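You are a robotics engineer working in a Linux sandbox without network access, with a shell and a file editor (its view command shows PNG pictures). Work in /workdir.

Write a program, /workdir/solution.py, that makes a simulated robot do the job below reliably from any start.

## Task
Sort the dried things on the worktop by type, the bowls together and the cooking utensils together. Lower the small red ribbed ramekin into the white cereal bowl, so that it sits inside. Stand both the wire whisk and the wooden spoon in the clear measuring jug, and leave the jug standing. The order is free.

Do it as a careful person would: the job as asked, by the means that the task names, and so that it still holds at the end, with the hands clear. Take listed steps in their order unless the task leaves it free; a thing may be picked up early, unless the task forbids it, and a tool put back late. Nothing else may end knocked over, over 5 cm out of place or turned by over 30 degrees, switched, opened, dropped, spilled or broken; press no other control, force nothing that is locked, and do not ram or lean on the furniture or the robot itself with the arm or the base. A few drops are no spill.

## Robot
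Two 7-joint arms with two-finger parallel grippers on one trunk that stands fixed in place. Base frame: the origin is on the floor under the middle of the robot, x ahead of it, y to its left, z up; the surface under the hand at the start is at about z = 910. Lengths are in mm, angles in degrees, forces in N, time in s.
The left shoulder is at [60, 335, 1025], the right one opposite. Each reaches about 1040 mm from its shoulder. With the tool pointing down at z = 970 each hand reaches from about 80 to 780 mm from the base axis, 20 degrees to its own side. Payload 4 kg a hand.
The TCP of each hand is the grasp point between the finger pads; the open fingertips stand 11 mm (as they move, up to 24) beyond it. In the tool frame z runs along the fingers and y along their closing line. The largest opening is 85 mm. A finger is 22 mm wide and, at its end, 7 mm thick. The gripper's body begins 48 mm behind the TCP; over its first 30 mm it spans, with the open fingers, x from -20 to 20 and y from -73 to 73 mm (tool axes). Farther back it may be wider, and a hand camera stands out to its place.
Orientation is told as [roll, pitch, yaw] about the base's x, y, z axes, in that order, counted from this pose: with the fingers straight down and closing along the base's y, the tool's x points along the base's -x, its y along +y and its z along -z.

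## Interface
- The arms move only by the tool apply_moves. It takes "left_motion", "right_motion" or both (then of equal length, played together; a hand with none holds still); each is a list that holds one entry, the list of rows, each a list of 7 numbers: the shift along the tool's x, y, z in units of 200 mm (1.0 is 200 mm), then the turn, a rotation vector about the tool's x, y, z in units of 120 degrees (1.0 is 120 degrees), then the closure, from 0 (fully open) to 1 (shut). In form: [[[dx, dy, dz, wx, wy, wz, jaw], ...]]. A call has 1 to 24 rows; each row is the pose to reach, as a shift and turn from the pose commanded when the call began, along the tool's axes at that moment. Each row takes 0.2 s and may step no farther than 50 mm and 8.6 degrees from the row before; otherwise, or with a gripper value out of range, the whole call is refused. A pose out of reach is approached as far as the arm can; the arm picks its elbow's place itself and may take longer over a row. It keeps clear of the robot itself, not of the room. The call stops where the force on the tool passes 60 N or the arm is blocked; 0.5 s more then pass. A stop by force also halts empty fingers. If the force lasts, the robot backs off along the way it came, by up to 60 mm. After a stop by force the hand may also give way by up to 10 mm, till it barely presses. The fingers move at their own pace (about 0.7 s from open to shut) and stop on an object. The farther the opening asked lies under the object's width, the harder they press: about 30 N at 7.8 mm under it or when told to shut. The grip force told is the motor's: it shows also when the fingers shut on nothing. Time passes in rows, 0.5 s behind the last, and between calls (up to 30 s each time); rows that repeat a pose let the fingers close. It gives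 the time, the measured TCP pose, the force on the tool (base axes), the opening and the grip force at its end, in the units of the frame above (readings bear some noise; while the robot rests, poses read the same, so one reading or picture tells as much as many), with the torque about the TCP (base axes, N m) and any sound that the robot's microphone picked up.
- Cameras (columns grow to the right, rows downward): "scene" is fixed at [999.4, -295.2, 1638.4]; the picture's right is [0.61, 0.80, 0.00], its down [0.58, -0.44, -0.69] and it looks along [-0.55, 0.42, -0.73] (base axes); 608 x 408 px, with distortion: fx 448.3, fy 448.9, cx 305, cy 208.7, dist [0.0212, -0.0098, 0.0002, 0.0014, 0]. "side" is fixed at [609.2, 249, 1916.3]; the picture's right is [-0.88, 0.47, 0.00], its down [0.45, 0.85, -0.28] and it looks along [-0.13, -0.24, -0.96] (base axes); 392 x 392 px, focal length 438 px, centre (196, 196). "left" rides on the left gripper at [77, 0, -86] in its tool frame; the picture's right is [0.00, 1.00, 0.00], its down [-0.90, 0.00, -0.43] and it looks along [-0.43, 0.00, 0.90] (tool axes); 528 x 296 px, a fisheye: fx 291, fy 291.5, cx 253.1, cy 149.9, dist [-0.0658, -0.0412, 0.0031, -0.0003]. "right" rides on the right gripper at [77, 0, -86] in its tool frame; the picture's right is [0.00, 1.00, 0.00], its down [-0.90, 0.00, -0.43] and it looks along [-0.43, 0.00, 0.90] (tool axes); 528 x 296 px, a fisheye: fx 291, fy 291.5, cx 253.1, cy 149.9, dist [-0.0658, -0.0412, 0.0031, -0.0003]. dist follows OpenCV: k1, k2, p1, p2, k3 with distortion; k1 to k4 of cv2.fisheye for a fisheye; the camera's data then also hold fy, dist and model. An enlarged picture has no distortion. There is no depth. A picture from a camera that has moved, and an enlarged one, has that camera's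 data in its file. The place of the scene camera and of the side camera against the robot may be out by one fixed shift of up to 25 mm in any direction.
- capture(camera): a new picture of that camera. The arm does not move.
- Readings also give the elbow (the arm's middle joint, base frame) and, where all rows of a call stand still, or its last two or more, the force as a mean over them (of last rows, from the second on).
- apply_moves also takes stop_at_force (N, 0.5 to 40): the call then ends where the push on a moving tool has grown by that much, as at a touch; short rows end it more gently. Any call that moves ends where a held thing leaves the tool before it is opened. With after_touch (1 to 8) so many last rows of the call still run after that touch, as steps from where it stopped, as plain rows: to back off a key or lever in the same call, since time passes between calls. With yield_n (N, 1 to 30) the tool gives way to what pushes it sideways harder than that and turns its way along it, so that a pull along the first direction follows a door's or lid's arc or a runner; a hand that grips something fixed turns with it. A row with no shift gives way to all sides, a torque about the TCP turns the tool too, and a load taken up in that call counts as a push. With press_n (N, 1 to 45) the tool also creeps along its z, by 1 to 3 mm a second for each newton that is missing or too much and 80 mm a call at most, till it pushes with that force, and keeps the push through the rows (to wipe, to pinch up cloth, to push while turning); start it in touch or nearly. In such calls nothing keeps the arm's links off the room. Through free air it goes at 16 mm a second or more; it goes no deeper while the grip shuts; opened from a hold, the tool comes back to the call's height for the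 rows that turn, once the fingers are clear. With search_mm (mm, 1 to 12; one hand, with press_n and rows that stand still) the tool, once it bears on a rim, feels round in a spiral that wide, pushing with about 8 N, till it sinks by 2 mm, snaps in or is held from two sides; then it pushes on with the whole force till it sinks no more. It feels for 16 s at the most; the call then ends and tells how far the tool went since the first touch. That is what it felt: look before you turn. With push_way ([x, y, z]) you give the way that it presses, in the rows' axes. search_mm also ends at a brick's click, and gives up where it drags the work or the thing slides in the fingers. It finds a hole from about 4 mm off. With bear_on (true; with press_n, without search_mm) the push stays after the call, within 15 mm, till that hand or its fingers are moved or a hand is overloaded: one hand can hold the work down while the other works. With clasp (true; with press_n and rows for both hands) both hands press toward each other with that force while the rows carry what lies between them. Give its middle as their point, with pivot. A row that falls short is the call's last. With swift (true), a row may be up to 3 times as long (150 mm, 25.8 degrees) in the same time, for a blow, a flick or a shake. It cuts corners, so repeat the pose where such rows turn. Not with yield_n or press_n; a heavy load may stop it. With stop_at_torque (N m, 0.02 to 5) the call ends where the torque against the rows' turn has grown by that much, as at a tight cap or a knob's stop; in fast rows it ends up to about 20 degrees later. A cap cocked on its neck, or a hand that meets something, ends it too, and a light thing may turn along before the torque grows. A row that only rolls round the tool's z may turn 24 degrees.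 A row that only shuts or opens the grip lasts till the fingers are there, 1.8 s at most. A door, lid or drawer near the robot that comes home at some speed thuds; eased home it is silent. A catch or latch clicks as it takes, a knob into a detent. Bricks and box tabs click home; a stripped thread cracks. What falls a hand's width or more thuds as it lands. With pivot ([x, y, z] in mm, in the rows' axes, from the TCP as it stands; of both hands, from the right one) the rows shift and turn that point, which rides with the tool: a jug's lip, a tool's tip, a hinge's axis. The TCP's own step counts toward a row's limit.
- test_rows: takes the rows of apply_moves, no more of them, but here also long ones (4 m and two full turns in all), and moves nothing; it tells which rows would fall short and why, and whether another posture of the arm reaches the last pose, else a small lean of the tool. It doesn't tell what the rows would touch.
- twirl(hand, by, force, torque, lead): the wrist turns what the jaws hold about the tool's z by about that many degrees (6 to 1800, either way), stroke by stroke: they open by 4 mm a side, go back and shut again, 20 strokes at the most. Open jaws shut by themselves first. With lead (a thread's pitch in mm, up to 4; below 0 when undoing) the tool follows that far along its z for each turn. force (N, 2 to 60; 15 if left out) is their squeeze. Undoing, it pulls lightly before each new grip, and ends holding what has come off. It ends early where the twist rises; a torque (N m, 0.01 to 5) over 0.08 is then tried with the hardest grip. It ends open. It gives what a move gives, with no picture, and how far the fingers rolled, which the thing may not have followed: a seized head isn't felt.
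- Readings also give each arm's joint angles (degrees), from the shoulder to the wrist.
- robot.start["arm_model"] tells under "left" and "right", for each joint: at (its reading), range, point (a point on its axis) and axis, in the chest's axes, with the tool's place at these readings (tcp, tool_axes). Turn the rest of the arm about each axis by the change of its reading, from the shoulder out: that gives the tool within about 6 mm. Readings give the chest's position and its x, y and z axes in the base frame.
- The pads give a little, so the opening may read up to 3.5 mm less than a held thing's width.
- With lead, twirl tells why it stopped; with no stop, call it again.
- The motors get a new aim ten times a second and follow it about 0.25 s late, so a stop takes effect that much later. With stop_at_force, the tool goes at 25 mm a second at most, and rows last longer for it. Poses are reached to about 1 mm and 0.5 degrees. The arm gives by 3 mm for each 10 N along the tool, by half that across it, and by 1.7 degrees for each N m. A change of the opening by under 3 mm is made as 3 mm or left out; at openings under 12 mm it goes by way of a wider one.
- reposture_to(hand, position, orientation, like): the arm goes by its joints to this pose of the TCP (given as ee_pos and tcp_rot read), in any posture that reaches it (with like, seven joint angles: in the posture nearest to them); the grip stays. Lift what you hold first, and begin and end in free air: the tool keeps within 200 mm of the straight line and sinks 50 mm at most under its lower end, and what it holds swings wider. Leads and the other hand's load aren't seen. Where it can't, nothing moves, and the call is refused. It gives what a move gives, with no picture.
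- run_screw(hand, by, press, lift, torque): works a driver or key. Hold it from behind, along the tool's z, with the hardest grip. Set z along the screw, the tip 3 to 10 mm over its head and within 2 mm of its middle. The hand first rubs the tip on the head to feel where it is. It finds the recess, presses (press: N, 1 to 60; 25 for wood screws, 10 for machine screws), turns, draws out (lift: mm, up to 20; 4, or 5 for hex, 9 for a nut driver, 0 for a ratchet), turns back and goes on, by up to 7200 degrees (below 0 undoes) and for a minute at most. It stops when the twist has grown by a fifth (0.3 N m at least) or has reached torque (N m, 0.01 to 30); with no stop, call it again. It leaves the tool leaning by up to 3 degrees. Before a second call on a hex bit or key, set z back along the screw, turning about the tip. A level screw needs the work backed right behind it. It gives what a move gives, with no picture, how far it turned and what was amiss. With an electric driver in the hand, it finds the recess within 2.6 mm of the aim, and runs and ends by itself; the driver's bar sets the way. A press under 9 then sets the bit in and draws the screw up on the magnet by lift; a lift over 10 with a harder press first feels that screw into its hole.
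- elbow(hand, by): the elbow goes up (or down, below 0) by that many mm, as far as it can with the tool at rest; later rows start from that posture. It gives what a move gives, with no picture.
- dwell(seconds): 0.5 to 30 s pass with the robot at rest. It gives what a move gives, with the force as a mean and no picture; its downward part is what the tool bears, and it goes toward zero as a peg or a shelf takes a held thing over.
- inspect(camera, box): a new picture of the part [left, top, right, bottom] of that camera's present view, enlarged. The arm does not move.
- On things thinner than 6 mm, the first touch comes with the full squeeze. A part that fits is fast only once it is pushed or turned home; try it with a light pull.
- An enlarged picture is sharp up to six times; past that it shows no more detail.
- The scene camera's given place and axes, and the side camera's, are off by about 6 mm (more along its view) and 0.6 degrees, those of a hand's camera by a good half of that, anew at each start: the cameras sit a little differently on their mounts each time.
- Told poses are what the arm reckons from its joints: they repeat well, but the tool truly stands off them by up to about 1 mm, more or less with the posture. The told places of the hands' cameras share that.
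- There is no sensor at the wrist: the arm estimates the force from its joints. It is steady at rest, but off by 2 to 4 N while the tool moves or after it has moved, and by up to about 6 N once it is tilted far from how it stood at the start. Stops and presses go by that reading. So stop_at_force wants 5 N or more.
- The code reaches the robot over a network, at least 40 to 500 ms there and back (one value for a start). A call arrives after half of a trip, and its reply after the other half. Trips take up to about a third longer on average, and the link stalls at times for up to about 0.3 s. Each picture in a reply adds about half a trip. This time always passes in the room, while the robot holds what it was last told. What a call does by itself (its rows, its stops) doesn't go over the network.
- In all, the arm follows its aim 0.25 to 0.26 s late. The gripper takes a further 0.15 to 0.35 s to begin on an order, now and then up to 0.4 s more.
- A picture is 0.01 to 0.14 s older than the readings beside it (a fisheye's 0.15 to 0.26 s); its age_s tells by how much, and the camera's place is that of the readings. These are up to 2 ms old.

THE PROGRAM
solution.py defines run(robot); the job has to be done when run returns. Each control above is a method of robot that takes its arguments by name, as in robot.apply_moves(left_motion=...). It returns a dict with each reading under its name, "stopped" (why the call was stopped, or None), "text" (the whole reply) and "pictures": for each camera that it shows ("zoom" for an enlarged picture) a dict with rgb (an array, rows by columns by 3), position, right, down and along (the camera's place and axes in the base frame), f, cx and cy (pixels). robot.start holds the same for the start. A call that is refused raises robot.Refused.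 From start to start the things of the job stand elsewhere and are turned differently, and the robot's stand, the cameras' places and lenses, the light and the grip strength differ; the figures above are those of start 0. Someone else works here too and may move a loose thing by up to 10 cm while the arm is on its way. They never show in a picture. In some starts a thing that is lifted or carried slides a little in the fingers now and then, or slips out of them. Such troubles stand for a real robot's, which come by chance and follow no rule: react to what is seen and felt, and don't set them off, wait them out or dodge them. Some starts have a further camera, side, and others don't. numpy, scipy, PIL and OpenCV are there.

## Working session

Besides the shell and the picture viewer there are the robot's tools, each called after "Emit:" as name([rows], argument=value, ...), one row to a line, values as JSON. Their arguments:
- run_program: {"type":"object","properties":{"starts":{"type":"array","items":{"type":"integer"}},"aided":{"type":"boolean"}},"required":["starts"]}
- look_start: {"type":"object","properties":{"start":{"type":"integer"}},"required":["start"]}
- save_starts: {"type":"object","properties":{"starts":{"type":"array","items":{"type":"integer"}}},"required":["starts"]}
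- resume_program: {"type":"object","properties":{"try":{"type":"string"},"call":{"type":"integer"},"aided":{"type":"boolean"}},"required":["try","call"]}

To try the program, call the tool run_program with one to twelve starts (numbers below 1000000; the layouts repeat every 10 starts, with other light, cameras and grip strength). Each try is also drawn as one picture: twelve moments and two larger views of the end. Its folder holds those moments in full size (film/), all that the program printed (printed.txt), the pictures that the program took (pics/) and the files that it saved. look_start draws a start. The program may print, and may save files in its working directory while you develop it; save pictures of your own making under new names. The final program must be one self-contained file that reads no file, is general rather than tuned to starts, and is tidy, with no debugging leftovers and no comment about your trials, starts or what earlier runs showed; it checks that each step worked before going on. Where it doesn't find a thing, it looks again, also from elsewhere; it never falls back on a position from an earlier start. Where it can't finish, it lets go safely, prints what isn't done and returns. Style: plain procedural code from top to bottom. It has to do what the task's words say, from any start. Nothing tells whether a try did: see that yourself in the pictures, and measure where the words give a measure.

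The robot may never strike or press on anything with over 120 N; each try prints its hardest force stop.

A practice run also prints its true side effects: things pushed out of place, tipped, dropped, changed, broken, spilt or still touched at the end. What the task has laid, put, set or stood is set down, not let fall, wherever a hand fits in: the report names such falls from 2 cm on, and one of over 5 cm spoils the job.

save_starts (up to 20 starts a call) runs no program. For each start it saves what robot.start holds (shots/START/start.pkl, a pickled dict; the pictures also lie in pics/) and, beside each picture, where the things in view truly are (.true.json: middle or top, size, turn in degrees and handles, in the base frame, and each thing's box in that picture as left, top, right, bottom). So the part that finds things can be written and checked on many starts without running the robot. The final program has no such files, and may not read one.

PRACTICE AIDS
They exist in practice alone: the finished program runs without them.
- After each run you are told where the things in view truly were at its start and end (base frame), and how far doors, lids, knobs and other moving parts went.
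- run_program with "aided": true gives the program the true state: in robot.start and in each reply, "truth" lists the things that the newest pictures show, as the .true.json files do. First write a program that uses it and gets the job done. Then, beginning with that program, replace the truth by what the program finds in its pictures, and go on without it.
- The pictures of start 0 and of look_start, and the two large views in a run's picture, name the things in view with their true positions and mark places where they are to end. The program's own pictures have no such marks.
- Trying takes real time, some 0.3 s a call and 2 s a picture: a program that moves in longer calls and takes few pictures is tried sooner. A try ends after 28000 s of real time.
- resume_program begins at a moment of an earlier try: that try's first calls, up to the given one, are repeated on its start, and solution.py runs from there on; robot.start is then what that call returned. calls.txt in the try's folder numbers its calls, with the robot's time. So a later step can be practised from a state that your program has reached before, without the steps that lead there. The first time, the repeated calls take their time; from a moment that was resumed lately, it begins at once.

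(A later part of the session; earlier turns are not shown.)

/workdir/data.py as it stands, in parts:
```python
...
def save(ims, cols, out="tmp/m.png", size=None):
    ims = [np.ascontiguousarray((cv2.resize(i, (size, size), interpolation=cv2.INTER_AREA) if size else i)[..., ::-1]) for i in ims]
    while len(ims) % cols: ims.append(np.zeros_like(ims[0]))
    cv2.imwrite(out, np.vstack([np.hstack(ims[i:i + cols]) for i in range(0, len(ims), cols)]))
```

Emit:
run_program(starts=[1000,1011,1022,1033,1044,1055,1066,1077,1088,1099,1101,1117])

```text
start 1000: the program ran to its end; ended at 288 s after 86 calls; force stops 0; side effects: none; picture: runs/017_start1000/film.png
truly, at the start (base frame, mm): ramekin middle [486.0, 213.0, 933.0], turned -26.0 degrees; cereal bowl middle [747.0, 211.0, 944.0], turned -73.0 degrees; whisk middle [375.0, -59.0, 937.0], turned 172.0 degrees; measuring jug top [737.0, -44.0, 914.0], turned -86.0 degrees; wooden spoon middle [457.0, 94.0, 918.0], turned -4.0 degrees; measuring jug middle [738.0, -59.0, 982.0], turned -86.0 degrees
truly, at the end (base frame, mm): ramekin middle [748.0, 214.0, 949.0], turned -27.0 degrees; cereal bowl middle [747.0, 212.0, 944.0], turned -74.0 degrees; whisk middle [698.0, -29.0, 1034.0], turned -33.0 degrees; measuring jug top [737.0, -44.0, 914.0], turned -86.0 degrees; wooden spoon middle [784.0, -27.0, 1061.0], turned -158.0 degrees
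truly, parts that move: soap pump slides from 0 (shut) to 13 (open) mm: -0 at the start, -0 to -0 on the way, -0 at the end; top left unit drawer slides from 0 (shut) to 555 (open) mm: 0 at the start, 0 to 0 on the way, 0 at the end; second left unit drawer slides from 0 (shut) to 555 (open) mm: 0 at the start, 0 to 0 on the way, 0 at the end; food waste caddy lid turns from 0 (shut) to 108 (open) degrees: -0 at the start, -0 to -0 on the way, -0 at the end; crockery cupboard door turns from 0 (shut) to 108 (open) degrees: 0 at the start, 0 to 0 on the way, 0 at the end; tap spout turns from 0 (shut) to 60 (open) degrees: 0 at the start, 0 to 0 on the way, 0 at the end

start 1011: the program ran to its end; ended at 267 s after 93 calls; force stops 0; side effects: none; picture: runs/017_start1011/film.png
truly, at the start (base frame, mm): ramekin middle [338.0, 134.0, 933.0], turned 62.0 degrees; cereal bowl middle [682.0, 82.0, 944.0], turned 149.0 degrees; whisk middle [430.0, -187.0, 937.0], turned 0.0 degrees; measuring jug top [756.0, -149.0, 914.0], turned -44.0 degrees; wooden spoon middle [440.0, -67.0, 918.0], turned 0.0 degrees
truly, at the end (base frame, mm): ramekin middle [684.0, 85.0, 949.0], turned 55.0 degrees; cereal bowl middle [683.0, 83.0, 944.0], turned 149.0 degrees; whisk middle [721.0, -123.0, 1031.0], turned -44.0 degrees; measuring jug top [759.0, -148.0, 914.0], turned -44.0 degrees; wooden spoon middle [807.0, -136.0, 1060.0], turned -167.0 degrees
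truly, parts that move: soap pump slides from 0 (shut) to 13 (open) mm: -0 at the start, -0 to -0 on the way, -0 at the end; top left unit drawer slides from 0 (shut) to 555 (open) mm: 0 at the start, 0 to 0 on the way, 0 at the end; second left unit drawer slides from 0 (shut) to 555 (open) mm: 0 at the start, 0 to 0 on the way, 0 at the end; crockery cupboard door turns from 0 (shut) to 108 (open) degrees: 0 at the start, 0 to 0 on the way, 0 at the end; tap spout turns from 0 (shut) to 60 (open) degrees: 0 at the start, 0 to 0 on the way, 0 at the end

start 1022: the program ran to its end; ended at 336 s after 107 calls; force stops 0; side effects: none; picture: runs/017_start1022/film.png
truly, at the start (base frame, mm): ramekin middle [400.0, 201.0, 933.0], turned -91.0 degrees; cereal bowl middle [861.0, 158.0, 944.0], turned 168.0 degrees; whisk middle [537.0, -82.0, 937.0], turned -172.0 degrees; measuring jug top [807.0, -126.0, 914.0], turned 49.0 degrees; wooden spoon middle [399.0, 51.0, 918.0], turned 170.0 degrees
truly, at the end (base frame, mm): ramekin middle [861.0, 159.0, 949.0], turned -143.0 degrees; cereal bowl middle [861.0, 158.0, 944.0], turned 168.0 degrees; whisk middle [779.0, -103.0, 1038.0], turned -50.0 degrees; measuring jug top [810.0, -126.0, 914.0], turned 50.0 degrees; wooden spoon middle [859.0, -113.0, 1060.0], turned -164.0 degrees
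truly, parts that move: soap pump slides from 0 (shut) to 13 (open) mm: -0 at the start, -0 to -0 on the way, -0 at the end; top left unit drawer slides from 0 (shut) to 555 (open) mm: 0 at the start, 0 to 0 on the way, 0 at the end; second left unit drawer slides from 0 (shut) to 555 (open) mm: 0 at the start, 0 to 0 on the way, 0 at the end; spray bottle trigger turns from 0 (shut) to 20 (open) degrees: -0 at the start, -0 to -0 on the way, -0 at the end; crockery cupboard door turns from 0 (shut) to 108 (open) degrees: 0 at the start, 0 to 0 on the way, 0 at the end; tap spout turns from 0 (shut) to 60 (open) degrees: 0 at the start, 0 to 0 on the way, 0 at the end
Starting afresh: the fingers shut to 0.0 mm on the spoon

start 1033: the program ran to its end; ended at 270 s after 86 calls; force stops 0; side effects: none; picture: runs/017_start1033/film.png
truly, at the start (base frame, mm): ramekin middle [579.0, 174.0, 933.0], turned -47.0 degrees; cereal bowl middle [831.0, 196.0, 944.0], turned 161.0 degrees; whisk middle [447.0, -58.0, 937.0], turned -13.0 degrees; measuring jug top [762.0, -107.0, 914.0], turned 50.0 degrees; wooden spoon middle [386.0, 45.0, 918.0], turned -178.0 degrees; checked tea towel middle [599.0, 546.0, 911.0], its own corners [[264.0, 780.0, 911.0], [268.0, 317.0, 912.0], [930.0, 309.0, 911.0], [925.0, 771.0, 911.0]], 100% lying open
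truly, at the end (base frame, mm): ramekin middle [832.0, 198.0, 949.0], turned -54.0 degrees; cereal bowl middle [832.0, 197.0, 944.0], turned 160.0 degrees; whisk middle [735.0, -82.0, 1038.0], turned -54.0 degrees; measuring jug top [766.0, -106.0, 914.0], turned 51.0 degrees; wooden spoon middle [814.0, -90.0, 1060.0], turned -163.0 degrees
truly, parts that move: soap pump slides from 0 (shut) to 13 (open) mm: -0 at the start, -0 to -0 on the way, -0 at the end; top left unit drawer slides from 0 (shut) to 555 (open) mm: 0 at the start, 0 to 0 on the way, 0 at the end; spray bottle trigger turns from 0 (shut) to 20 (open) degrees: -0 at the start, -0 to -0 on the way, -0 at the end; tap spout turns from 0 (shut) to 60 (open) degrees: 0 at the start, 0 to 0 on the way, 0 at the end

start 1044: the program ran to its end; ended at 263 s after 85 calls; force stops 0; side effects: none; picture: runs/017_start1044/film.png
truly, at the start (base frame, mm): ramekin middle [498.0, 197.0, 933.0], turned -154.0 degrees; cereal bowl middle [686.0, 112.0, 944.0], turned -156.0 degrees; whisk middle [390.0, -135.0, 937.0], turned -2.0 degrees; measuring jug top [804.0, -110.0, 914.0], turned 178.0 degrees; wooden spoon middle [418.0, 61.0, 918.0], turned -9.0 degrees
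truly, at the end (base frame, mm): ramekin middle [686.0, 113.0, 949.0], turned -161.0 degrees; cereal bowl middle [686.0, 112.0, 944.0], turned -156.0 degrees; whisk middle [774.0, -84.0, 1034.0], turned -47.0 degrees; measuring jug top [807.0, -109.0, 914.0], turned 178.0 degrees; wooden spoon middle [861.0, -98.0, 1059.0], turned -169.0 degrees
truly, parts that move: soap pump slides from 0 (shut) to 13 (open) mm: -0 at the start, -0 to -0 on the way, -0 at the end; top left unit drawer slides from 0 (shut) to 555 (open) mm: 0 at the start, 0 to 0 on the way, 0 at the end; second left unit drawer slides from 0 (shut) to 555 (open) mm: 0 at the start, 0 to 0 on the way, 0 at the end; crockery cupboard door turns from 0 (shut) to 108 (open) degrees: 0 at the start, 0 to 0 on the way, 0 at the end; tap spout turns from 0 (shut) to 60 (open) degrees: 0 at the start, 0 to 0 on the way, 0 at the end

start 1055: the program ran to its end; ended at 265 s after 86 calls; force stops 0; side effects: none; picture: runs/017_start1055/film.png
truly, at the start (base frame, mm): ramekin middle [551.0, -20.0, 933.0], turned -34.0 degrees; cereal bowl middle [754.0, 128.0, 944.0], turned -13.0 degrees; whisk middle [430.0, -170.0, 937.0], turned 0.0 degrees; measuring jug top [754.0, -85.0, 914.0], turned -143.0 degrees; wooden spoon middle [377.0, 95.0, 918.0], turned -89.0 degrees
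truly, at the end (base frame, mm): ramekin middle [756.0, 130.0, 949.0], turned -20.0 degrees; cereal bowl middle [754.0, 128.0, 944.0], turned -12.0 degrees; whisk middle [721.0, -65.0, 1037.0], turned -44.0 degrees; measuring jug top [755.0, -84.0, 914.0], turned -144.0 degrees; wooden spoon middle [804.0, -48.0, 1057.0], turned -131.0 degrees
truly, parts that move: soap pump slides from 0 (shut) to 13 (open) mm: -0 at the start, -0 to -0 on the way, -0 at the end; spray bottle trigger turns from 0 (shut) to 20 (open) degrees: -0 at the start, -0 to -0 on the way, -0 at the end; top left unit drawer slides from 0 (shut) to 555 (open) mm: 0 at the start, 0 to 0 on the way, 0 at the end; crockery cupboard door turns from 0 (shut) to 108 (open) degrees: 0 at the start, 0 to 0 on the way, 0 at the end; tap spout turns from 0 (shut) to 60 (open) degrees: 0 at the start, 0 to 0 on the way, 0 at the end

start 1066: the program ran to its end; ended at 274 s after 91 calls; force stops 0; side effects: none; picture: runs/017_start1066/film.png
truly, at the start (base frame, mm): ramekin middle [409.0, -2.0, 933.0], turned 153.0 degrees; cereal bowl middle [638.0, 92.0, 944.0], turned 56.0 degrees; whisk middle [480.0, -219.0, 937.0], turned 0.0 degrees; measuring jug top [886.0, -33.0, 914.0], turned 93.0 degrees; wooden spoon middle [405.0, -149.0, 918.0], turned 1.0 degrees
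truly, at the end (base frame, mm): ramekin middle [638.0, 92.0, 949.0], turned 178.0 degrees; cereal bowl middle [638.0, 92.0, 944.0], turned 56.0 degrees; whisk middle [861.0, -4.0, 1036.0], turned -57.0 degrees; measuring jug top [886.0, -33.0, 914.0], turned 93.0 degrees; wooden spoon middle [933.0, -15.0, 1060.0], turned -159.0 degrees
truly, parts that move: top left unit drawer slides from 0 (shut) to 555 (open) mm: 0 at the start, 0 to 0 on the way, 0 at the end; crockery cupboard door turns from 0 (shut) to 108 (open) degrees: 0 at the start, 0 to 0 on the way, 0 at the end; soap pump slides from 0 (shut) to 13 (open) mm: -0 at the start, -0 to -0 on the way, -0 at the end; tap spout turns from 0 (shut) to 60 (open) degrees: 0 at the start, 0 to 0 on the way, 0 at the end

start 1077: the program ran to its end; ended at 258 s after 85 calls; force stops 0; side effects: none; picture: runs/017_start1077/film.png
truly, at the start (base frame, mm): ramekin middle [559.0, 114.0, 933.0], turned -6.0 degrees; cereal bowl middle [786.0, 83.0, 944.0], turned 89.0 degrees; whisk middle [430.0, -234.0, 937.0], turned 0.0 degrees; measuring jug top [792.0, -178.0, 914.0], turned -141.0 degrees; wooden spoon middle [573.0, -38.0, 918.0], turned -2.0 degrees; measuring jug middle [781.0, -187.0, 982.0], turned -141.0 degrees
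truly, at the end (base frame, mm): ramekin middle [787.0, 85.0, 949.0], turned -10.0 degrees; cereal bowl middle [786.0, 83.0, 944.0], turned 89.0 degrees; whisk middle [759.0, -153.0, 1034.0], turned -47.0 degrees; measuring jug top [792.0, -178.0, 914.0], turned -140.0 degrees; wooden spoon middle [839.0, -139.0, 1057.0], turned -123.0 degrees; checked tea towel middle [599.0, 446.0, 911.0], its own corners [[264.0, 680.0, 911.0], [268.0, 217.0, 912.0], [930.0, 209.0, 911.0], [925.0, 671.0, 911.0]], 100% lying open
truly, parts that move: soap pump slides from 0 (shut) to 13 (open) mm: -0 at the start, -0 to -0 on the way, -0 at the end; top left unit drawer slides from 0 (shut) to 555 (open) mm: 0 at the start, 0 to 0 on the way, 0 at the end; spray bottle trigger turns from 0 (shut) to 20 (open) degrees: -0 at the start, -0 to -0 on the way, -0 at the end; food waste caddy lid turns from 0 (shut) to 108 (open) degrees: -0 at the start, -0 to -0 on the way, -0 at the end; tap spout turns from 0 (shut) to 60 (open) degrees: 0 at the start, 0 to 0 on the way, 0 at the end

start 1088: the program ran to its end; ended at 353 s after 126 calls; force stops 0; side effects: none; picture: runs/017_start1088/film.png
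truly, at the start (base frame, mm): ramekin middle [542.0, 33.0, 933.0], turned 82.0 degrees; cereal bowl middle [786.0, 170.0, 944.0], turned 79.0 degrees; whisk middle [464.0, -163.0, 937.0], turned -18.0 degrees; measuring jug top [756.0, -90.0, 914.0], turned 40.0 degrees; wooden spoon middle [393.0, 104.0, 918.0], turned 105.0 degrees; measuring jug middle [767.0, -81.0, 982.0], turned 40.0 degrees
truly, at the end (base frame, mm): ramekin middle [787.0, 170.0, 949.0], turned 104.0 degrees; cereal bowl middle [786.0, 170.0, 944.0], turned 79.0 degrees; whisk middle [734.0, -57.0, 1042.0], turned -70.0 degrees; measuring jug top [766.0, -87.0, 914.0], turned 40.0 degrees; wooden spoon middle [811.0, -71.0, 1051.0], turned -167.0 degrees; checked tea towel middle [549.0, 496.0, 911.0], its own corners [[214.0, 730.0, 911.0], [218.0, 267.0, 912.0], [880.0, 259.0, 911.0], [875.0, 721.0, 911.0]], 100% lying open
truly, parts that move: soap pump slides from 0 (shut) to 13 (open) mm: -0 at the start, -0 to -0 on the way, -0 at the end; tap spout turns from 0 (shut) to 60 (open) degrees: 0 at the start, 0 to 0 on the way, 0 at the end; spray bottle trigger turns from 0 (shut) to 20 (open) degrees: -0 at the start, -0 to -0 on the way, -0 at the end
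Starting afresh: the fingers shut to 0.0 mm on the ramekin

start 1099: the program ran to its end; ended at 292 s after 87 calls; force stops 0; side effects: none; picture: runs/017_start1099/film.png
truly, at the start (base frame, mm): ramekin middle [321.0, 195.0, 933.0], turned -56.0 degrees; cereal bowl middle [604.0, 135.0, 944.0], turned 26.0 degrees; whisk middle [479.0, -121.0, 937.0], turned 177.0 degrees; measuring jug top [793.0, -66.0, 914.0], turned -19.0 degrees; wooden spoon middle [440.0, -20.0, 918.0], turned 0.0 degrees
truly, at the end (base frame, mm): ramekin middle [607.0, 137.0, 949.0], turned -48.0 degrees; cereal bowl middle [605.0, 135.0, 944.0], turned 25.0 degrees; whisk middle [763.0, -42.0, 1037.0], turned -50.0 degrees; measuring jug top [793.0, -66.0, 914.0], turned -19.0 degrees; wooden spoon middle [839.0, -44.0, 1060.0], turned -155.0 degrees
truly, parts that move: soap pump slides from 0 (shut) to 13 (open) mm: -0 at the start, -0 to -0 on the way, -0 at the end; top left unit drawer slides from 0 (shut) to 555 (open) mm: 0 at the start, 0 to 0 on the way, 0 at the end; second left unit drawer slides from 0 (shut) to 555 (open) mm: 0 at the start, 0 to 0 on the way, 0 at the end; crockery cupboard door turns from 0 (shut) to 108 (open) degrees: 0 at the start, 0 to 0 on the way, 0 at the end; tap spout turns from 0 (shut) to 60 (open) degrees: 0 at the start, 0 to 0 on the way, 0 at the end

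start 1101: the program ran to its end; ended at 267 s after 93 calls; force stops 0; side effects: none; picture: runs/017_start1101/film.png
truly, at the start (base frame, mm): ramekin middle [338.0, 134.0, 933.0], turned 62.0 degrees; cereal bowl middle [682.0, 82.0, 944.0], turned 149.0 degrees; whisk middle [430.0, -187.0, 937.0], turned 0.0 degrees; measuring jug top [756.0, -149.0, 914.0], turned -44.0 degrees; wooden spoon middle [440.0, -67.0, 918.0], turned 0.0 degrees; checked tea towel middle [599.0, 496.0, 911.0], its own corners [[264.0, 730.0, 911.0], [268.0, 267.0, 912.0], [930.0, 259.0, 911.0], [925.0, 721.0, 911.0]], 100% lying open
truly, at the end (base frame, mm): ramekin middle [683.0, 82.0, 949.0], turned 80.0 degrees; cereal bowl middle [682.0, 82.0, 944.0], turned 149.0 degrees; whisk middle [719.0, -124.0, 1031.0], turned -46.0 degrees; measuring jug top [758.0, -149.0, 914.0], turned -44.0 degrees; wooden spoon middle [807.0, -139.0, 1060.0], turned -173.0 degrees
truly, parts that move: soap pump slides from 0 (shut) to 13 (open) mm: -0 at the start, -0 to -0 on the way, -0 at the end; top left unit drawer slides from 0 (shut) to 555 (open) mm: 0 at the start, 0 to 0 on the way, 0 at the end; crockery cupboard door turns from 0 (shut) to 108 (open) degrees: 0 at the start, 0 to 0 on the way, 0 at the end; tap spout turns from 0 (shut) to 60 (open) degrees: 0 at the start, 0 to 0 on the way, 0 at the end

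start 1117: the program ran to its end; ended at 269 s after 97 calls; force stops 0; side effects: none; picture: runs/017_start1117/film.png
truly, at the start (base frame, mm): ramekin middle [559.0, 114.0, 933.0], turned -6.0 degrees; cereal bowl middle [786.0, 83.0, 944.0], turned 89.0 degrees; whisk middle [430.0, -234.0, 937.0], turned 0.0 degrees; measuring jug top [792.0, -178.0, 914.0], turned -141.0 degrees; wooden spoon middle [573.0, -38.0, 918.0], turned -2.0 degrees; checked tea towel middle [599.0, 446.0, 911.0], its own corners [[264.0, 680.0, 911.0], [268.0, 217.0, 912.0], [930.0, 209.0, 911.0], [925.0, 671.0, 911.0]], 100% lying open; top left unit drawer middle [525.0, 430.0, 788.0], slid to 0.0 (shut 0.0, open 555.0)
truly, at the end (base frame, mm): ramekin middle [787.0, 85.0, 949.0], turned -6.0 degrees; cereal bowl middle [786.0, 83.0, 944.0], turned 89.0 degrees; whisk middle [765.0, -149.0, 1037.0], turned -62.0 degrees; measuring jug top [792.0, -178.0, 914.0], turned -141.0 degrees; wooden spoon middle [842.0, -160.0, 1058.0], turned -165.0 degrees; checked tea towel middle [599.0, 446.0, 911.0], its own corners [[264.0, 680.0, 911.0], [268.0, 217.0, 912.0], [930.0, 209.0, 911.0], [925.0, 671.0, 911.0]], 100% lying open
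truly, parts that move: top left unit drawer slides from 0 (shut) to 555 (open) mm: 0 at the start, 0 to 0 on the way, 0 at the end; soap pump slides from 0 (shut) to 13 (open) mm: -0 at the start, -0 to -0 on the way, -0 at the end; food waste caddy lid turns from 0 (shut) to 108 (open) degrees: -0 at the start, -0 to -0 on the way, -0 at the end; tap spout turns from 0 (shut) to 60 (open) degrees: 0 at the start, 0 to 0 on the way, 0 at the end
```

```bash
cd /workdir && cp solution.py tmp/final_017.py && cat > tmp/ends.py <<'E'
from PIL import Image, ImageDraw
import glob,sys
ims=[]
for d in sorted(glob.glob(sys.argv[1])):
    im=Image.open(sorted(glob.glob(d+'/film/*.png'))[-1]).convert('RGB').resize((456,306))
    ImageDraw.Draw(im).text((4,4),d.split('_')[1],fill=(255,0,0)); ims.append(im)
M=Image.new('RGB',(456*4,306*3))
for i,im in enumerate(ims): M.paste(im,(456*(i%4),306*(i//4)))
M.save('tmp/ends.png')
E
python3 tmp/ends.py 'runs/017_*'
```

```text
(no output)
```

View /workdir/tmp/ends.png

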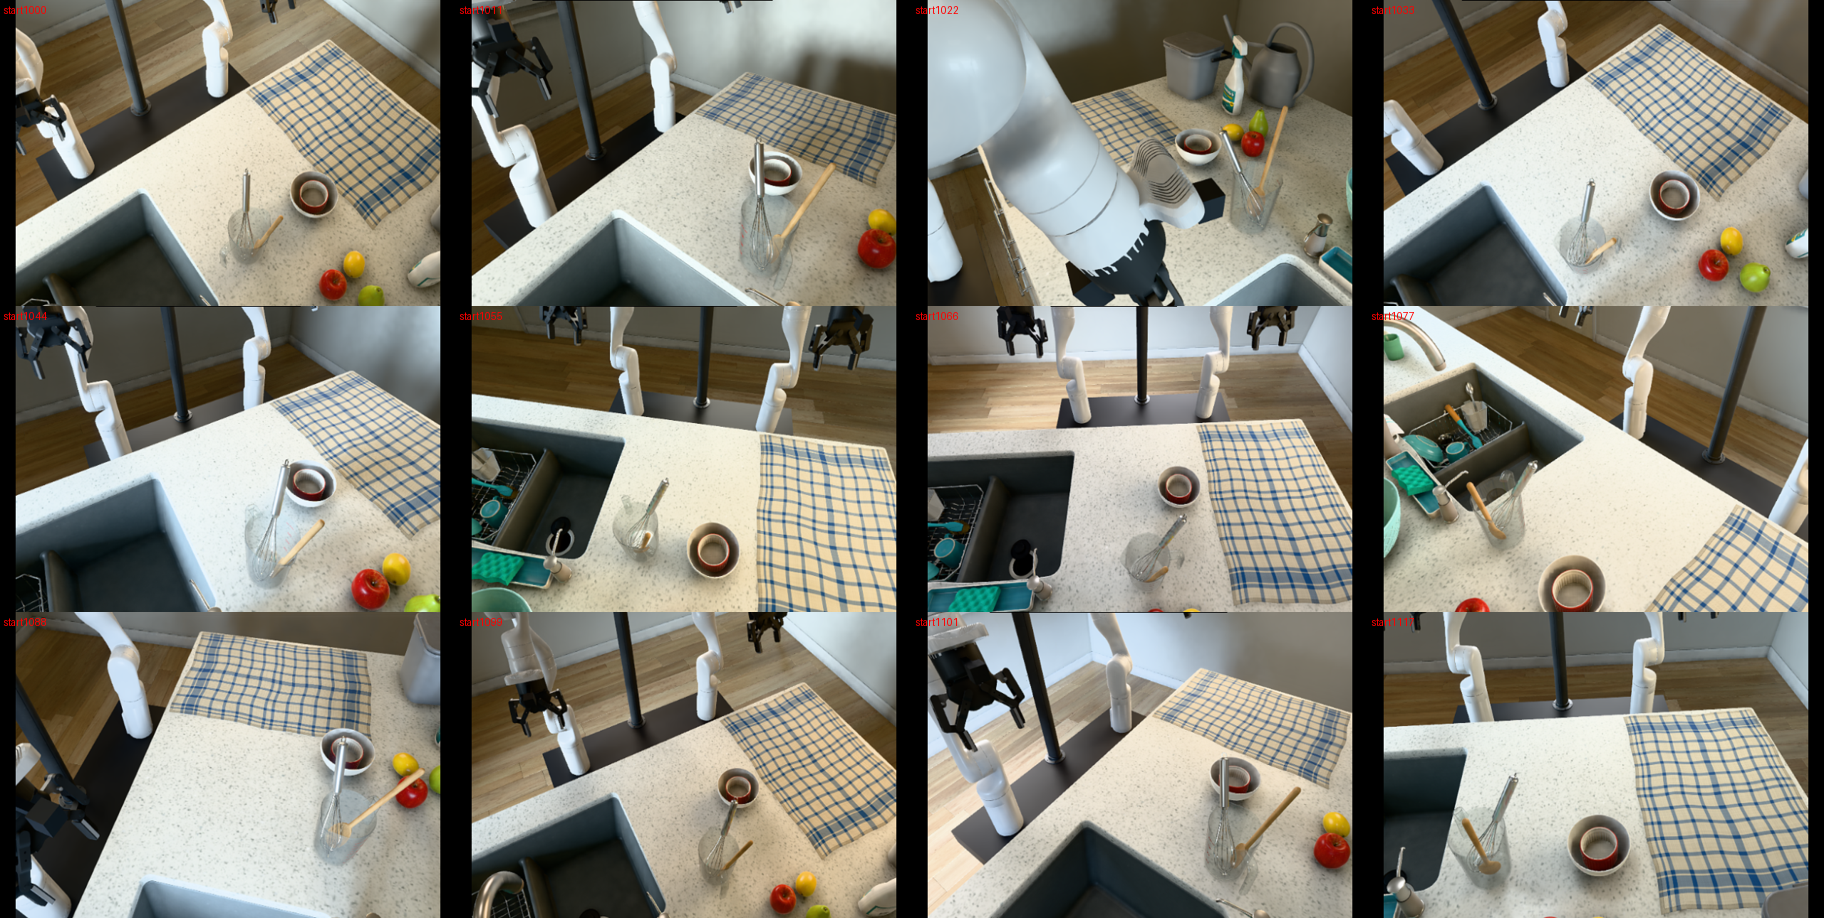

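```bash
cd /workdir && cmp solution.py tmp/final_017.py && echo same && wc -l solution.py && ls && ls tries 2>/dev/null | tail -30
```

```text
same
913 solution.py
aided1.py
base.py
build.sh
data.py
ev.py
ev1.py
ev2.py
ev3.py
ev4.py
final.py
mont.py
pics
runs
shots
showp.py
solution.py
solution_ref.py
src
src_v2
src_v3
src_v4
src_v5
start0
stats.py
sweep.py
tmp
touch.py
troubles.py
vis0.py
vis1.py
```

```bash
cd /workdir && sed -n 1,460p solution.py
```

```text
"""Nests the ramekin in the cereal bowl and stands the spoon and the whisk in the measuring jug.

Lengths are in mm and angles in degrees. A tool pose is (point, 3x3 axes). The place of a thing is
(foot, axis): the middle of a vessel's underside and its up direction, or the tip of a utensil's
head and the direction towards its handle.
"""
import itertools
import warnings

import cv2
import numpy as np
from scipy.ndimage import maximum_filter
from scipy.spatial.transform import Rotation

TOP = 910.0
UP = np.array([0.0, 0.0, 1.0])
SIDE = {"left": 1, "right": -1}
OTHER = {"left": "right", "right": "left"}
SHOULDER = {hand: np.array([60.0, 335.0 * side, 1025.0]) for hand, side in SIDE.items()}
UPPER_ARM, FOREARM, WRIST = 420.0, 315.0, 310.0
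FINGERTIP = 24.0
EYE = np.array([77.0, 0.0, -86.0])
EYE_AXES = np.array([[0, 1, 0], [-0.902, 0, -0.432], [-0.432, 0, 0.902]]).T

# Outlines: radius against distance along the axis.
PROFILE = {
    "bowl": np.array([[0, 36], [15, 52], [34, 65], [52, 72], [68, 75]]),
    "jug": np.array([[0, 49], [72, 54], [145, 58.5]]),
    "ramekin": np.array([[0, 42], [23, 43.5], [46, 45]]),
    "spoon": np.array([[0, 0], [3, 9], [10, 16], [22, 22], [42, 24], [60, 22], [75, 16], [88, 6], [299, 6.3]]),
    "whisk": np.array([[0, 0], [3, 8], [10, 16], [22, 23], [38, 26], [55, 25.5], [80, 20.5], [105, 13.5],
                       [130, 8.5], [160, 4.5], [166, 9.5], [220, 9.5], [274, 9.5]]),
}
LENGTH = {name: outline[-1, 0] for name, outline in PROFILE.items()}
UTENSILS = ("spoon", "whisk")
HOME = {"ramekin": "bowl", "spoon": "jug", "whisk": "jug"}
# A lying utensil: its height 230 mm from the tip, and its slope on the flat and with its head over an edge.
LYING = {"spoon": (7.0, 0.0, 0.0), "whisk": (13.0, -4.2, 6.0)}
GRIP_AT = {"spoon": 180.0, "whisk": 200.0}
GRIP_WIDTH = {"ramekin": (3.0, 13.0), "spoon": (8.0, 16.0), "whisk": (16.0, 24.0)}
JUG_FLOOR = 4.0
BOWL_SEAT = 15.0

# How a utensil is left in the jug: its head's place ahead and aside, its lean ahead and aside, the radius of its end.
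STANCE = {"spoon": (26, 0, 0.17, 0, 10), "whisk": (-10, 13, -0.03, -0.45, 28)}

# Where the left camera looks over the worktop from, and what it aims at (x, y, x, y). The right one mirrors it.
SURVEY = ((380, 130, 400, 70), (600, 140, 740, 70), (450, 300, 520, 330), (560, 260, 860, 200))

# What a thing may be mistaken for, and how near to that thing's axis its own middle cannot be.
LOOKALIKE = {"jug": ("bowl", 110), "whisk": ("spoon", 25)}

# The least scores that count as a sighting.
SURE_AFAR = {"bowl": 0.42, "jug": 0.38, "ramekin": 0.38, "spoon": 0.5, "whisk": 0.47}
SURE_NEAR = {"bowl": 0.4, "jug": 0.42, "ramekin": 0.38, "spoon": 0.43, "whisk": 0.38}
SURE_UPRIGHT = {"ramekin": 0.4, "spoon": 0.42, "whisk": 0.37}

readings = {}
jaws = {"left": 0.0, "right": 0.0}
places = {}
holding = {}


# Geometry

def unit(v):
    v = np.asarray(v, float)
    return v / (np.linalg.norm(v, axis=-1, keepdims=True) + 1e-9)


def level(angle):
    """The horizontal direction, or directions, with this heading."""
    a = np.radians(angle)
    return np.stack([np.cos(a), np.sin(a), np.zeros_like(a)], -1)


def heading(v):
    return np.degrees(np.arctan2(v[1], v[0]))


def wrap(angle):
    return (angle + 180) % 360 - 180


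def angle_between(a, b):
    return np.degrees(np.arccos(np.clip(unit(a) @ unit(b), -1, 1)))


def apart(a, b):
    """Horizontal distance."""
    return np.linalg.norm((a - b)[..., :2], axis=-1)


def turn(axis, angle):
    return Rotation.from_rotvec(unit(axis) * angle, degrees=True).as_matrix()


def turn_vector(a, b):
    """The turn from axes a to axes b, told in a."""
    return Rotation.from_matrix(a.T @ b).as_rotvec(degrees=True)


def frame(z, x):
    """Axes with this z, and x as near to the given one as it can be."""
    y = unit(np.cross(z, x))
    return np.column_stack([np.cross(y, unit(z)), y, unit(z)])


def raised(pose, by):
    return pose[0] + UP * by, pose[1]


# Moving the arms

def tool(hand):
    turned = Rotation.from_euler("xyz", readings[hand + "_tcp_rot"], degrees=True).as_matrix()
    return np.array(readings[hand + "_ee_pos"], float), turned @ np.diag([-1.0, 1.0, -1.0])


def in_tool(hand, place):
    point, axes = tool(hand)
    return axes.T @ (place[0] - point), axes.T @ place[1]


def in_room(hand, held):
    point, axes = tool(hand)
    return point + axes @ held[0], axes @ held[1]


def outward(hand, point):
    return heading(point - SHOULDER[hand])


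def unrolled(hand, point, z):
    """The tool's axes for pointing along z with the last joint near the middle of its range."""
    return turn(np.cross(-UP, z), angle_between(-UP, z)) @ frame(-UP, level(outward(hand, point)))


def roll_of(hand, pose):
    return heading(unrolled(hand, pose[0], pose[1][:, 2]).T @ pose[1][:, 0])


def posture(hand, pose):
    """Joint angles near to those that give this pose with the elbow up, or None if it is out of reach."""
    span = pose[0] - WRIST * pose[1][:, 2] - SHOULDER[hand]
    length = np.linalg.norm(span)
    if not 275 < length < 722:
        return None
    lift = np.degrees(np.arccos((UPPER_ARM ** 2 + length ** 2 - FOREARM ** 2) / (2 * UPPER_ARM * length)))
    across = np.cross(UP, level(heading(span)))
    upper = turn(across, -lift) @ unit(span)
    fore = span - UPPER_ARM * upper
    if angle_between(fore, pose[1][:, 2]) > 113:
        return None
    pitch = np.degrees(np.arctan2(np.cross(unit(fore), pose[1][:, 2]) @ across, unit(fore) @ pose[1][:, 2]))
    return [-SIDE[hand] * heading(span), angle_between(UP, span) - lift, 0, angle_between(upper, fore), 0, pitch,
            np.clip(SIDE[hand] * roll_of(hand, pose), -170, 170)]


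def path(hand, way, step, degrees):
    """Closely spaced poses from the present one through the way, never rolling past the last joint's end."""
    start = tool(hand)
    roll = roll_of(hand, start)
    joint = SIDE[hand] * readings[hand + "_joint angles"][6]
    if abs(roll) > 120 and abs(joint) > 120:
        roll = joint + wrap(roll - joint)
    poses = []
    for goal in way:
        change = roll_of(hand, goal) - roll
        if abs(wrap(change)) < 40 and abs(roll + wrap(change)) < 190:
            change = wrap(change)
        z, z_goal = start[1][:, 2], goal[1][:, 2]
        count, excess = 1, 1.0
        while excess >= 1:
            count = int(np.ceil(count * excess))
            leg = []
            for t in np.linspace(0, 1, count + 1):
                point = start[0] + (goal[0] - start[0]) * t
                pointing = turn(np.cross(z, z_goal), angle_between(z, z_goal) * t) @ z
                leg.append((point, unrolled(hand, point, pointing) @ turn(UP, roll + change * t)))
            excess = max([abs(change) / count / 90] + [
                max(np.linalg.norm(b[0] - a[0]) / step, np.linalg.norm(turn_vector(a[1], b[1])) / degrees)
                for a, b in zip(leg, leg[1:])]) * 1.001
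        poses += leg[1:]
        start, roll = goal, roll + change
    return poses


def play(robot, hand, poses, **options):
    """One call that runs through these poses. Gives the reason why it was stopped, if it was."""
    point, axes = tool(hand)
    rows = [np.r_[axes.T @ (p - point) / 200, turn_vector(axes, a) / 120, jaws[hand]].tolist() for p, a in poses]
    readings.update(robot.apply_moves(**{hand + "_motion": [rows]}, **options))
    return readings["stopped"]


def arrived(hand, pose):
    point, axes = tool(hand)
    return np.linalg.norm(point - pose[0]) < 6 and np.linalg.norm(turn_vector(axes, pose[1])) < 2.5


def move(robot, hand, way, step=35.0, degrees=7.0):
    poses = path(hand, way, step, degrees)
    for part in np.array_split(np.arange(len(poses)), np.ceil(len(poses) / 24)):
        stopped = play(robot, hand, [poses[i] for i in part])
        if stopped:
            raise RuntimeError(stopped)
    if not arrived(hand, way[-1]):
        play(robot, hand, path(hand, way[-1:], step, degrees)[:24])
        if not arrived(hand, way[-1]):
            raise RuntimeError(f"the {hand} hand fell short")


def rise_to(robot, hand, height):
    """Lifts the hand straight off, and then draws it in as far as the arm's length demands."""
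    by = height - tool(hand)[0][2]
    if by > 3:
        point, axes = raised(tool(hand), by)
        goals = [(point - level(outward(hand, point)) * inward, axes) for inward in range(0, 200, 20)]
        goal = next((pose for pose in goals if posture(hand, pose)), goals[0])
        move(robot, hand, [raised(tool(hand), min(by, 35)), goal], step=20.0)


def feel(robot, hand, goal, force=6.0):
    """Goes slowly towards the goal until something is touched. Gives the distance that is left."""
    stopped = play(robot, hand, path(hand, [goal], 10.0, 3.0)[:24], stop_at_force=force)
    if stopped and "as was asked" not in stopped:
        raise RuntimeError(stopped)
    return np.linalg.norm(tool(hand)[0] - goal[0])


def set_opening(robot, hand, opening):
    jaws[hand] = 1 - opening / 85
    play(robot, hand, [tool(hand)])
    return readings[hand + "_opening"]


def in_turn():
    """The hands, first the one that is more in the other's way."""
    return sorted(SIDE, key=lambda hand: SIDE[hand] * tool(hand)[0][1])


def swing_to(robot, hand, pose):
    """Takes the hand through free air to the pose, by its joints and into the elbow-up posture."""
    like = posture(hand, pose)
    if like is None:
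        raise RuntimeError(f"the {hand} hand cannot reach there")
    angles = Rotation.from_matrix(pose[1] @ np.diag([-1.0, 1.0, -1.0])).as_euler("xyz", degrees=True)
    try:
        readings.update(robot.reposture_to(hand=hand, position=pose[0].tolist(), orientation=angles.tolist(),
                                           like=[float(q) for q in like]))
    except robot.Refused:
        move(robot, hand, [pose])
    if readings["stopped"]:
        raise RuntimeError(readings["stopped"])
    if not arrived(hand, pose):
        move(robot, hand, [pose])


def park(robot, hand):
    point = np.array([340.0, 390.0 * SIDE[hand], 1270.0])
    pose = point, unrolled(hand, point, unit(0.5 * level(outward(hand, point)) - UP))
    if not arrived(hand, pose):
        swing_to(robot, hand, pose)


def aimed(eye, target):
    """The tool pose that has the hand's camera at eye, upright and looking at the target."""
    along = unit(target - eye)
    down = frame(along, -UP - 0.3 * level(0))[:, 0]
    axes = np.column_stack([np.cross(down, along), down, along]) @ np.linalg.inv(EYE_AXES)
    axes = frame(axes[:, 2], axes[:, 0])
    return eye - axes @ EYE, axes


def clearance(poses, opening, ignore=(), load=()):
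    """The least gap between the hand, with the balls of its load, and the known things."""
    half = opening / 2
    balls = [[0, 0, -63, 24], [77, 0, -102, 24], [0, 0, -120, 40], [30, 0, -180, 65], [0, 0, -245, 48],
             [0, 0, -310, 55], *load]
    for side in (-1, 1):
        balls += [[0, side * (half + 1), 12, 11], [0, side * (half + 17), -25, 16], [0, side * 45, -63, 24]]
    balls = np.array(balls, float)
    centres = np.array([point + balls[:, :3] @ axes.T for point, axes in poses])
    least = np.inf
    for name, (foot, axis) in places.items():
        if name in ignore:
            continue
        along = np.linspace(0, LENGTH[name], 20)
        discs = [[130, 102], [145, 72]] if name == "jug" else zip(along, np.interp(along, *PROFILE[name].T))
        for s, radius in discs:
            middle = foot + s * axis + UP * radius * (1 - abs(axis[2]))
            beside = np.maximum(apart(centres, middle) - radius, 0)
            above = np.maximum(centres[..., 2] - middle[2], 0)
            least = min(least, (np.hypot(beside, above) - balls[:, 3]).min())
    return least


# What the things look like: lines of marks, each (along the axis, towards the camera, sideways)

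def ring(s, radius, first=0, last=360):
    a = np.radians(np.linspace(first, last, int(np.radians(last - first) * radius / 6) + 2))
    return np.column_stack([np.full_like(a, s), radius * np.cos(a), radius * np.sin(a)])


def flank(name, first, last, share=0.0, out=0.0):
    """A line along a thing, at this share of its radius and so much farther out."""
    s = np.linspace(first, last, abs(last - first) // 4 + 2)
    return np.column_stack([s, 0 * s, share * np.interp(s, *PROFILE[name].T) + out])


def flanks(name, first, last, *shares, out=0.0):
    return [flank(name, first, last, side * share, side * out) for share in shares for side in (-1, 1)]


def cue(kind, weight, *lines):
    """The middles and directions of the lines' pieces. A negative weight tells what should not be there."""
    marks = np.concatenate([np.stack([(a[1:] + a[:-1]) / 2, a[1:] - a[:-1]], 1) for a in lines])
    return kind, weight, np.float32(marks)


EDGE, DARKER, RED, WOOD, PALE, MURKY = range(6)
JUG_LEFT, JUG_FOOT, JUG_RIGHT = flank("jug", 132, 0, -1), ring(0, 49, -90, 90), flank("jug", 0, 132, 1)
SPOON_SHAFT = [cue(EDGE, 1, *flanks("spoon", 89, 299, 1)),
               cue(WOOD, -0.4, *flanks("spoon", 89, 299, 1, out=11))]
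WHISK_HANDLE = [cue(EDGE, 1, *flanks("whisk", 218, 246, 0.9, 0.4)),
                cue(EDGE, 0.7, *flanks("whisk", 246, 272, 0.9, 0.4)),
                cue(EDGE, -1, *flanks("whisk", 279, 305, 0.9)),
                cue(WOOD, -3, *flanks("whisk", 166, 274, 0.5))]
CUES = {
    "ramekin": [cue(EDGE, 1, ring(45, 44)), cue(RED, 1, ring(42, 44)), cue(RED, -1, ring(46, 18))],
    "upright ramekin": [cue(EDGE, 1, ring(45, 44)),
                        cue(EDGE, 1, ring(1, 41, -80, 80), *flanks("ramekin", 3, 43, 1)),
                        cue(RED, 1, ring(10, 42, -70, 70), ring(34, 44, -70, 70)),
                        cue(RED, -1, ring(46, 30))],
    "bowl": [cue(EDGE, 1, ring(67, 74, 0, 180)), cue(EDGE, 1, ring(67, 74, 180, 360)), cue(PALE, 1, ring(68, 62))],
    "jug": [cue(EDGE, 1, JUG_LEFT), cue(EDGE, 1, JUG_FOOT), cue(EDGE, 1, JUG_RIGHT), cue(EDGE, 0.4, ring(144, 58)),
            cue(DARKER, 0.7, JUG_LEFT, JUG_RIGHT), cue(DARKER, 1, JUG_FOOT),
            cue(PALE, 1.5, ring(0, 35), ring(0, 62, -80, 80))],
    "spoon": [*SPOON_SHAFT,
              cue(EDGE, 1, *flanks("spoon", 0, 88, 1)),
              cue(WOOD, 0.7, flank("spoon", 0, 299), *flanks("spoon", 15, 70, 0.6))],
    "upright spoon": [*SPOON_SHAFT,
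                      cue(WOOD, 1, flank("spoon", 0, 299)),
                      cue(WOOD, 0.4, flank("spoon", 0, 18), flank("spoon", 281, 299)),
                      cue(WOOD, -0.4, flank("spoon", -20, -2), flank("spoon", 301, 319))],
    "whisk": [*WHISK_HANDLE,
              cue(EDGE, 1, *flanks("whisk", 166, 218, 0.9, 0.4)),
              cue(EDGE, 0.7, *flanks("whisk", 0, 38, 1)),
              cue(EDGE, 1.5, *flanks("whisk", 35, 160, 0.9, 0.4)),
              cue(EDGE, -0.5, *flanks("whisk", 140, 160, 0, out=11)),
              cue(EDGE, -1, *flanks("whisk", 60, 280, 1, out=16), flank("whisk", -45, -8)),
              cue(MURKY, -2, *flanks("whisk", 180, 274, 1, out=12))],
    "upright whisk": [*WHISK_HANDLE,
                      cue(EDGE, 0.4, *flanks("whisk", 166, 218, 0.9, 0.4)),
                      cue(EDGE, 0.4, *flanks("whisk", 0, 38, 1)),
                      cue(EDGE, 1, *flanks("whisk", 35, 100, 0.9, 0.4)),
                      cue(EDGE, 1, *flanks("whisk", 100, 160, 0.9, 0.4)),
                      cue(EDGE, -1, *flanks("whisk", 60, 280, 1, out=10))],
}


# Finding them in pictures

def project(view, points):
    local = (points - view["eye"]) @ view["axes"]
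    return view["centre"] + view["f"] * local[..., :2] / np.maximum(local[..., 2:], 1.0)


def prepare(shot, covers):
    """A view: the camera's data, and a pyramid of maps of what is seen, of edges and of colours."""
    view = {"eye": shot["position"], "axes": np.column_stack([shot["right"], shot["down"], shot["along"]]),
            "f": shot["f"], "centre": [shot["cx"], shot["cy"]]}
    view = {key: np.float32(value) for key, value in view.items()}
    seen = np.ones(shot["rgb"].shape[:2], np.uint8)
    for points in covers:
        if ((points - view["eye"]) @ view["axes"][:, 2]).min() > 20:
            cv2.fillConvexPoly(seen, cv2.convexHull(project(view, points).astype(np.int32)), 0)
    light = np.log(cv2.GaussianBlur(np.float32(shot["rgb"]), (0, 0), 1.0) + 10)
    gx, gy = cv2.Sobel(light, -1, 1, 0) / 8, cv2.Sobel(light, -1, 0, 1) / 8
    xx, yy, xy = (gx * gx).mean(2), (gy * gy).mean(2), (gx * gy).mean(2)
    energy = xx + yy + 0.008 ** 2
    tone = np.dstack([light[..., 0] - light[..., 1], light[..., 1] - light[..., 2], light.mean(2)])
    worktop = np.median(tone[tone[..., 2] >= np.percentile(tone[..., 2], 70)], 0)
    redder, yellower, brighter = np.moveaxis(tone - worktop, 2, 0)
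    red = np.clip((redder - 0.6 * yellower - 0.12) / 0.2, 0, 1)
    wood = np.clip(np.minimum(redder - 0.07, (yellower - 0.12) / 2) / 0.07, 0, 1) * (1 - red) * (brighter > -1.1)
    pale = np.clip((0.3 - np.hypot(redder, yellower)) / 0.12, 0, 1) * np.clip((brighter + 1.1) / 0.3, 0, 1)
    maps = np.dstack([np.ones_like(red), (yy - xx) / energy, -2 * xy / energy, gx.mean(2) / np.sqrt(energy),
                      gy.mean(2) / np.sqrt(energy), cv2.dilate(red, np.ones((3, 3))), wood, pale, 1 - pale])
    view["maps"] = [np.float32(maps * seen[..., None])]
    for _ in range(5):
        view["maps"].append(cv2.pyrDown(view["maps"][-1]))
    return view


def evidence(look, views, foot, axis, blur):
    """For each cue and place: how much of it is in view, and how much of that bears it out."""
    name = look.split()[-1]
    foot, axis = np.float32(foot), np.float32(axis)
    middle = foot + axis * np.float32(LENGTH[name] / 2)
    seen, found = np.zeros((2, len(CUES[look]), len(foot)))
    for view in views:
        distance = np.linalg.norm(middle - view["eye"], axis=1)
        off_centre = np.abs(project(view, middle) - len(view["maps"][0]) / 2).max(1)
        rows = np.flatnonzero(off_centre < len(view["maps"][0]) / 2 + 120 * view["f"] / distance)
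        if not len(rows):
            continue
        across = np.cross(axis[rows], (middle[rows] - view["eye"]) / distance[rows, None])
        broadside = (across ** 2).sum(1) if name in UTENSILS else 1.0
        across = np.float32(unit(across))
        basis = np.stack([axis[rows], np.cross(axis[rows], across), across], 1) @ view["axes"]
        origin = ((foot[rows] - view["eye"]) @ view["axes"])[:, None]
        halvings = int(np.clip(np.round(np.log2(1.5 * blur * view["f"] / np.median(distance[rows]))), 0, 5))
        for k, (kind, _, marks) in enumerate(CUES[look]):
            marks = marks[::int(blur ** 2 / 5 + 1)]
            local = origin + marks[:, 0] @ basis
            ray = local[..., :2] / np.maximum(local[..., 2:], 1)
            pixels = (view["centre"] + view["f"] * ray) / 2 ** halvings
            maps = cv2.remap(view["maps"][halvings], pixels, None, cv2.INTER_LINEAR)
            if kind in (EDGE, DARKER):
                way = marks[:, 1] @ basis
                dx, dy = np.moveaxis(unit(way[..., :2] - ray * way[..., 2:]), 2, 0)
            if kind == EDGE:
                value = maps[..., 1] * (dx * dx - dy * dy) + maps[..., 2] * 2 * dx * dy
            elif kind == DARKER:
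                value = maps[..., 3] * dy - maps[..., 4] * dx
            else:
                value = maps[..., 3 + kind]
            seen[k, rows] += broadside * maps[..., 0].mean(1)
            found[k, rows] += broadside * value.mean(1)
    return seen, np.clip(found / (seen + 1e-3), 0, 0.95)


def match(look, views, foot, axis, blur):
    """A score from 0 to 1 for each place: the geometric mean of the cues, lowered where little is in view."""
    weights = np.array([weight for _, weight, _ in CUES[look]])[:, None]
    doubt = (0.12 if len(views) < 3 else 0.3) * weights[weights > 0].sum()
    scores = []
    for rows in np.array_split(np.arange(len(foot)), len(foot) // 8000 + 1):
        seen, share = evidence(look, views, foot[rows], axis[rows], blur)
        total = (np.abs(weights) * seen * np.log(np.where(weights > 0, share + 0.05, 1 - share))).sum(0)
        scores.append(np.exp((total + doubt * np.log(0.1)) / ((np.maximum(weights, 0) * seen).sum(0) + doubt)))
    return np.concatenate(scores)


def fit(look, views, place_of, middle, reach, steps):
    """Tries a grid of parameters and climbs from its peaks. Gives (score, place) for each, the best first."""
    steps = np.array(steps, float)
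    ranges = [m + np.arange(-r, r + s / 2, s) for m, r, s in zip(middle, reach, steps)]
    grid = np.stack(np.meshgrid(*ranges, indexing="ij"), -1)
    scores = match(look, views, *place_of(grid.reshape(-1, len(steps))), steps[0] / 2).reshape(grid.shape[:-1])
    peak = scores == maximum_filter(scores, 3)
    best = grid[peak][np.argsort(-scores[peak])[:30]]
    moves = np.array(list(itertools.product((0, -1, 1), repeat=len(steps))))
    for share in np.repeat([0.5, 0.25, 0.125], 4):
        tries = best[:, None] + moves * steps * share
        blur = max(0.6 * share * steps[0], 1.2 if len(views) == 1 else 2.0)
        scores = match(look, views, *place_of(tries.reshape(-1, len(steps))), blur).reshape(len(best), -1)
        best = tries[np.arange(len(best)), scores.argmax(1)]
```

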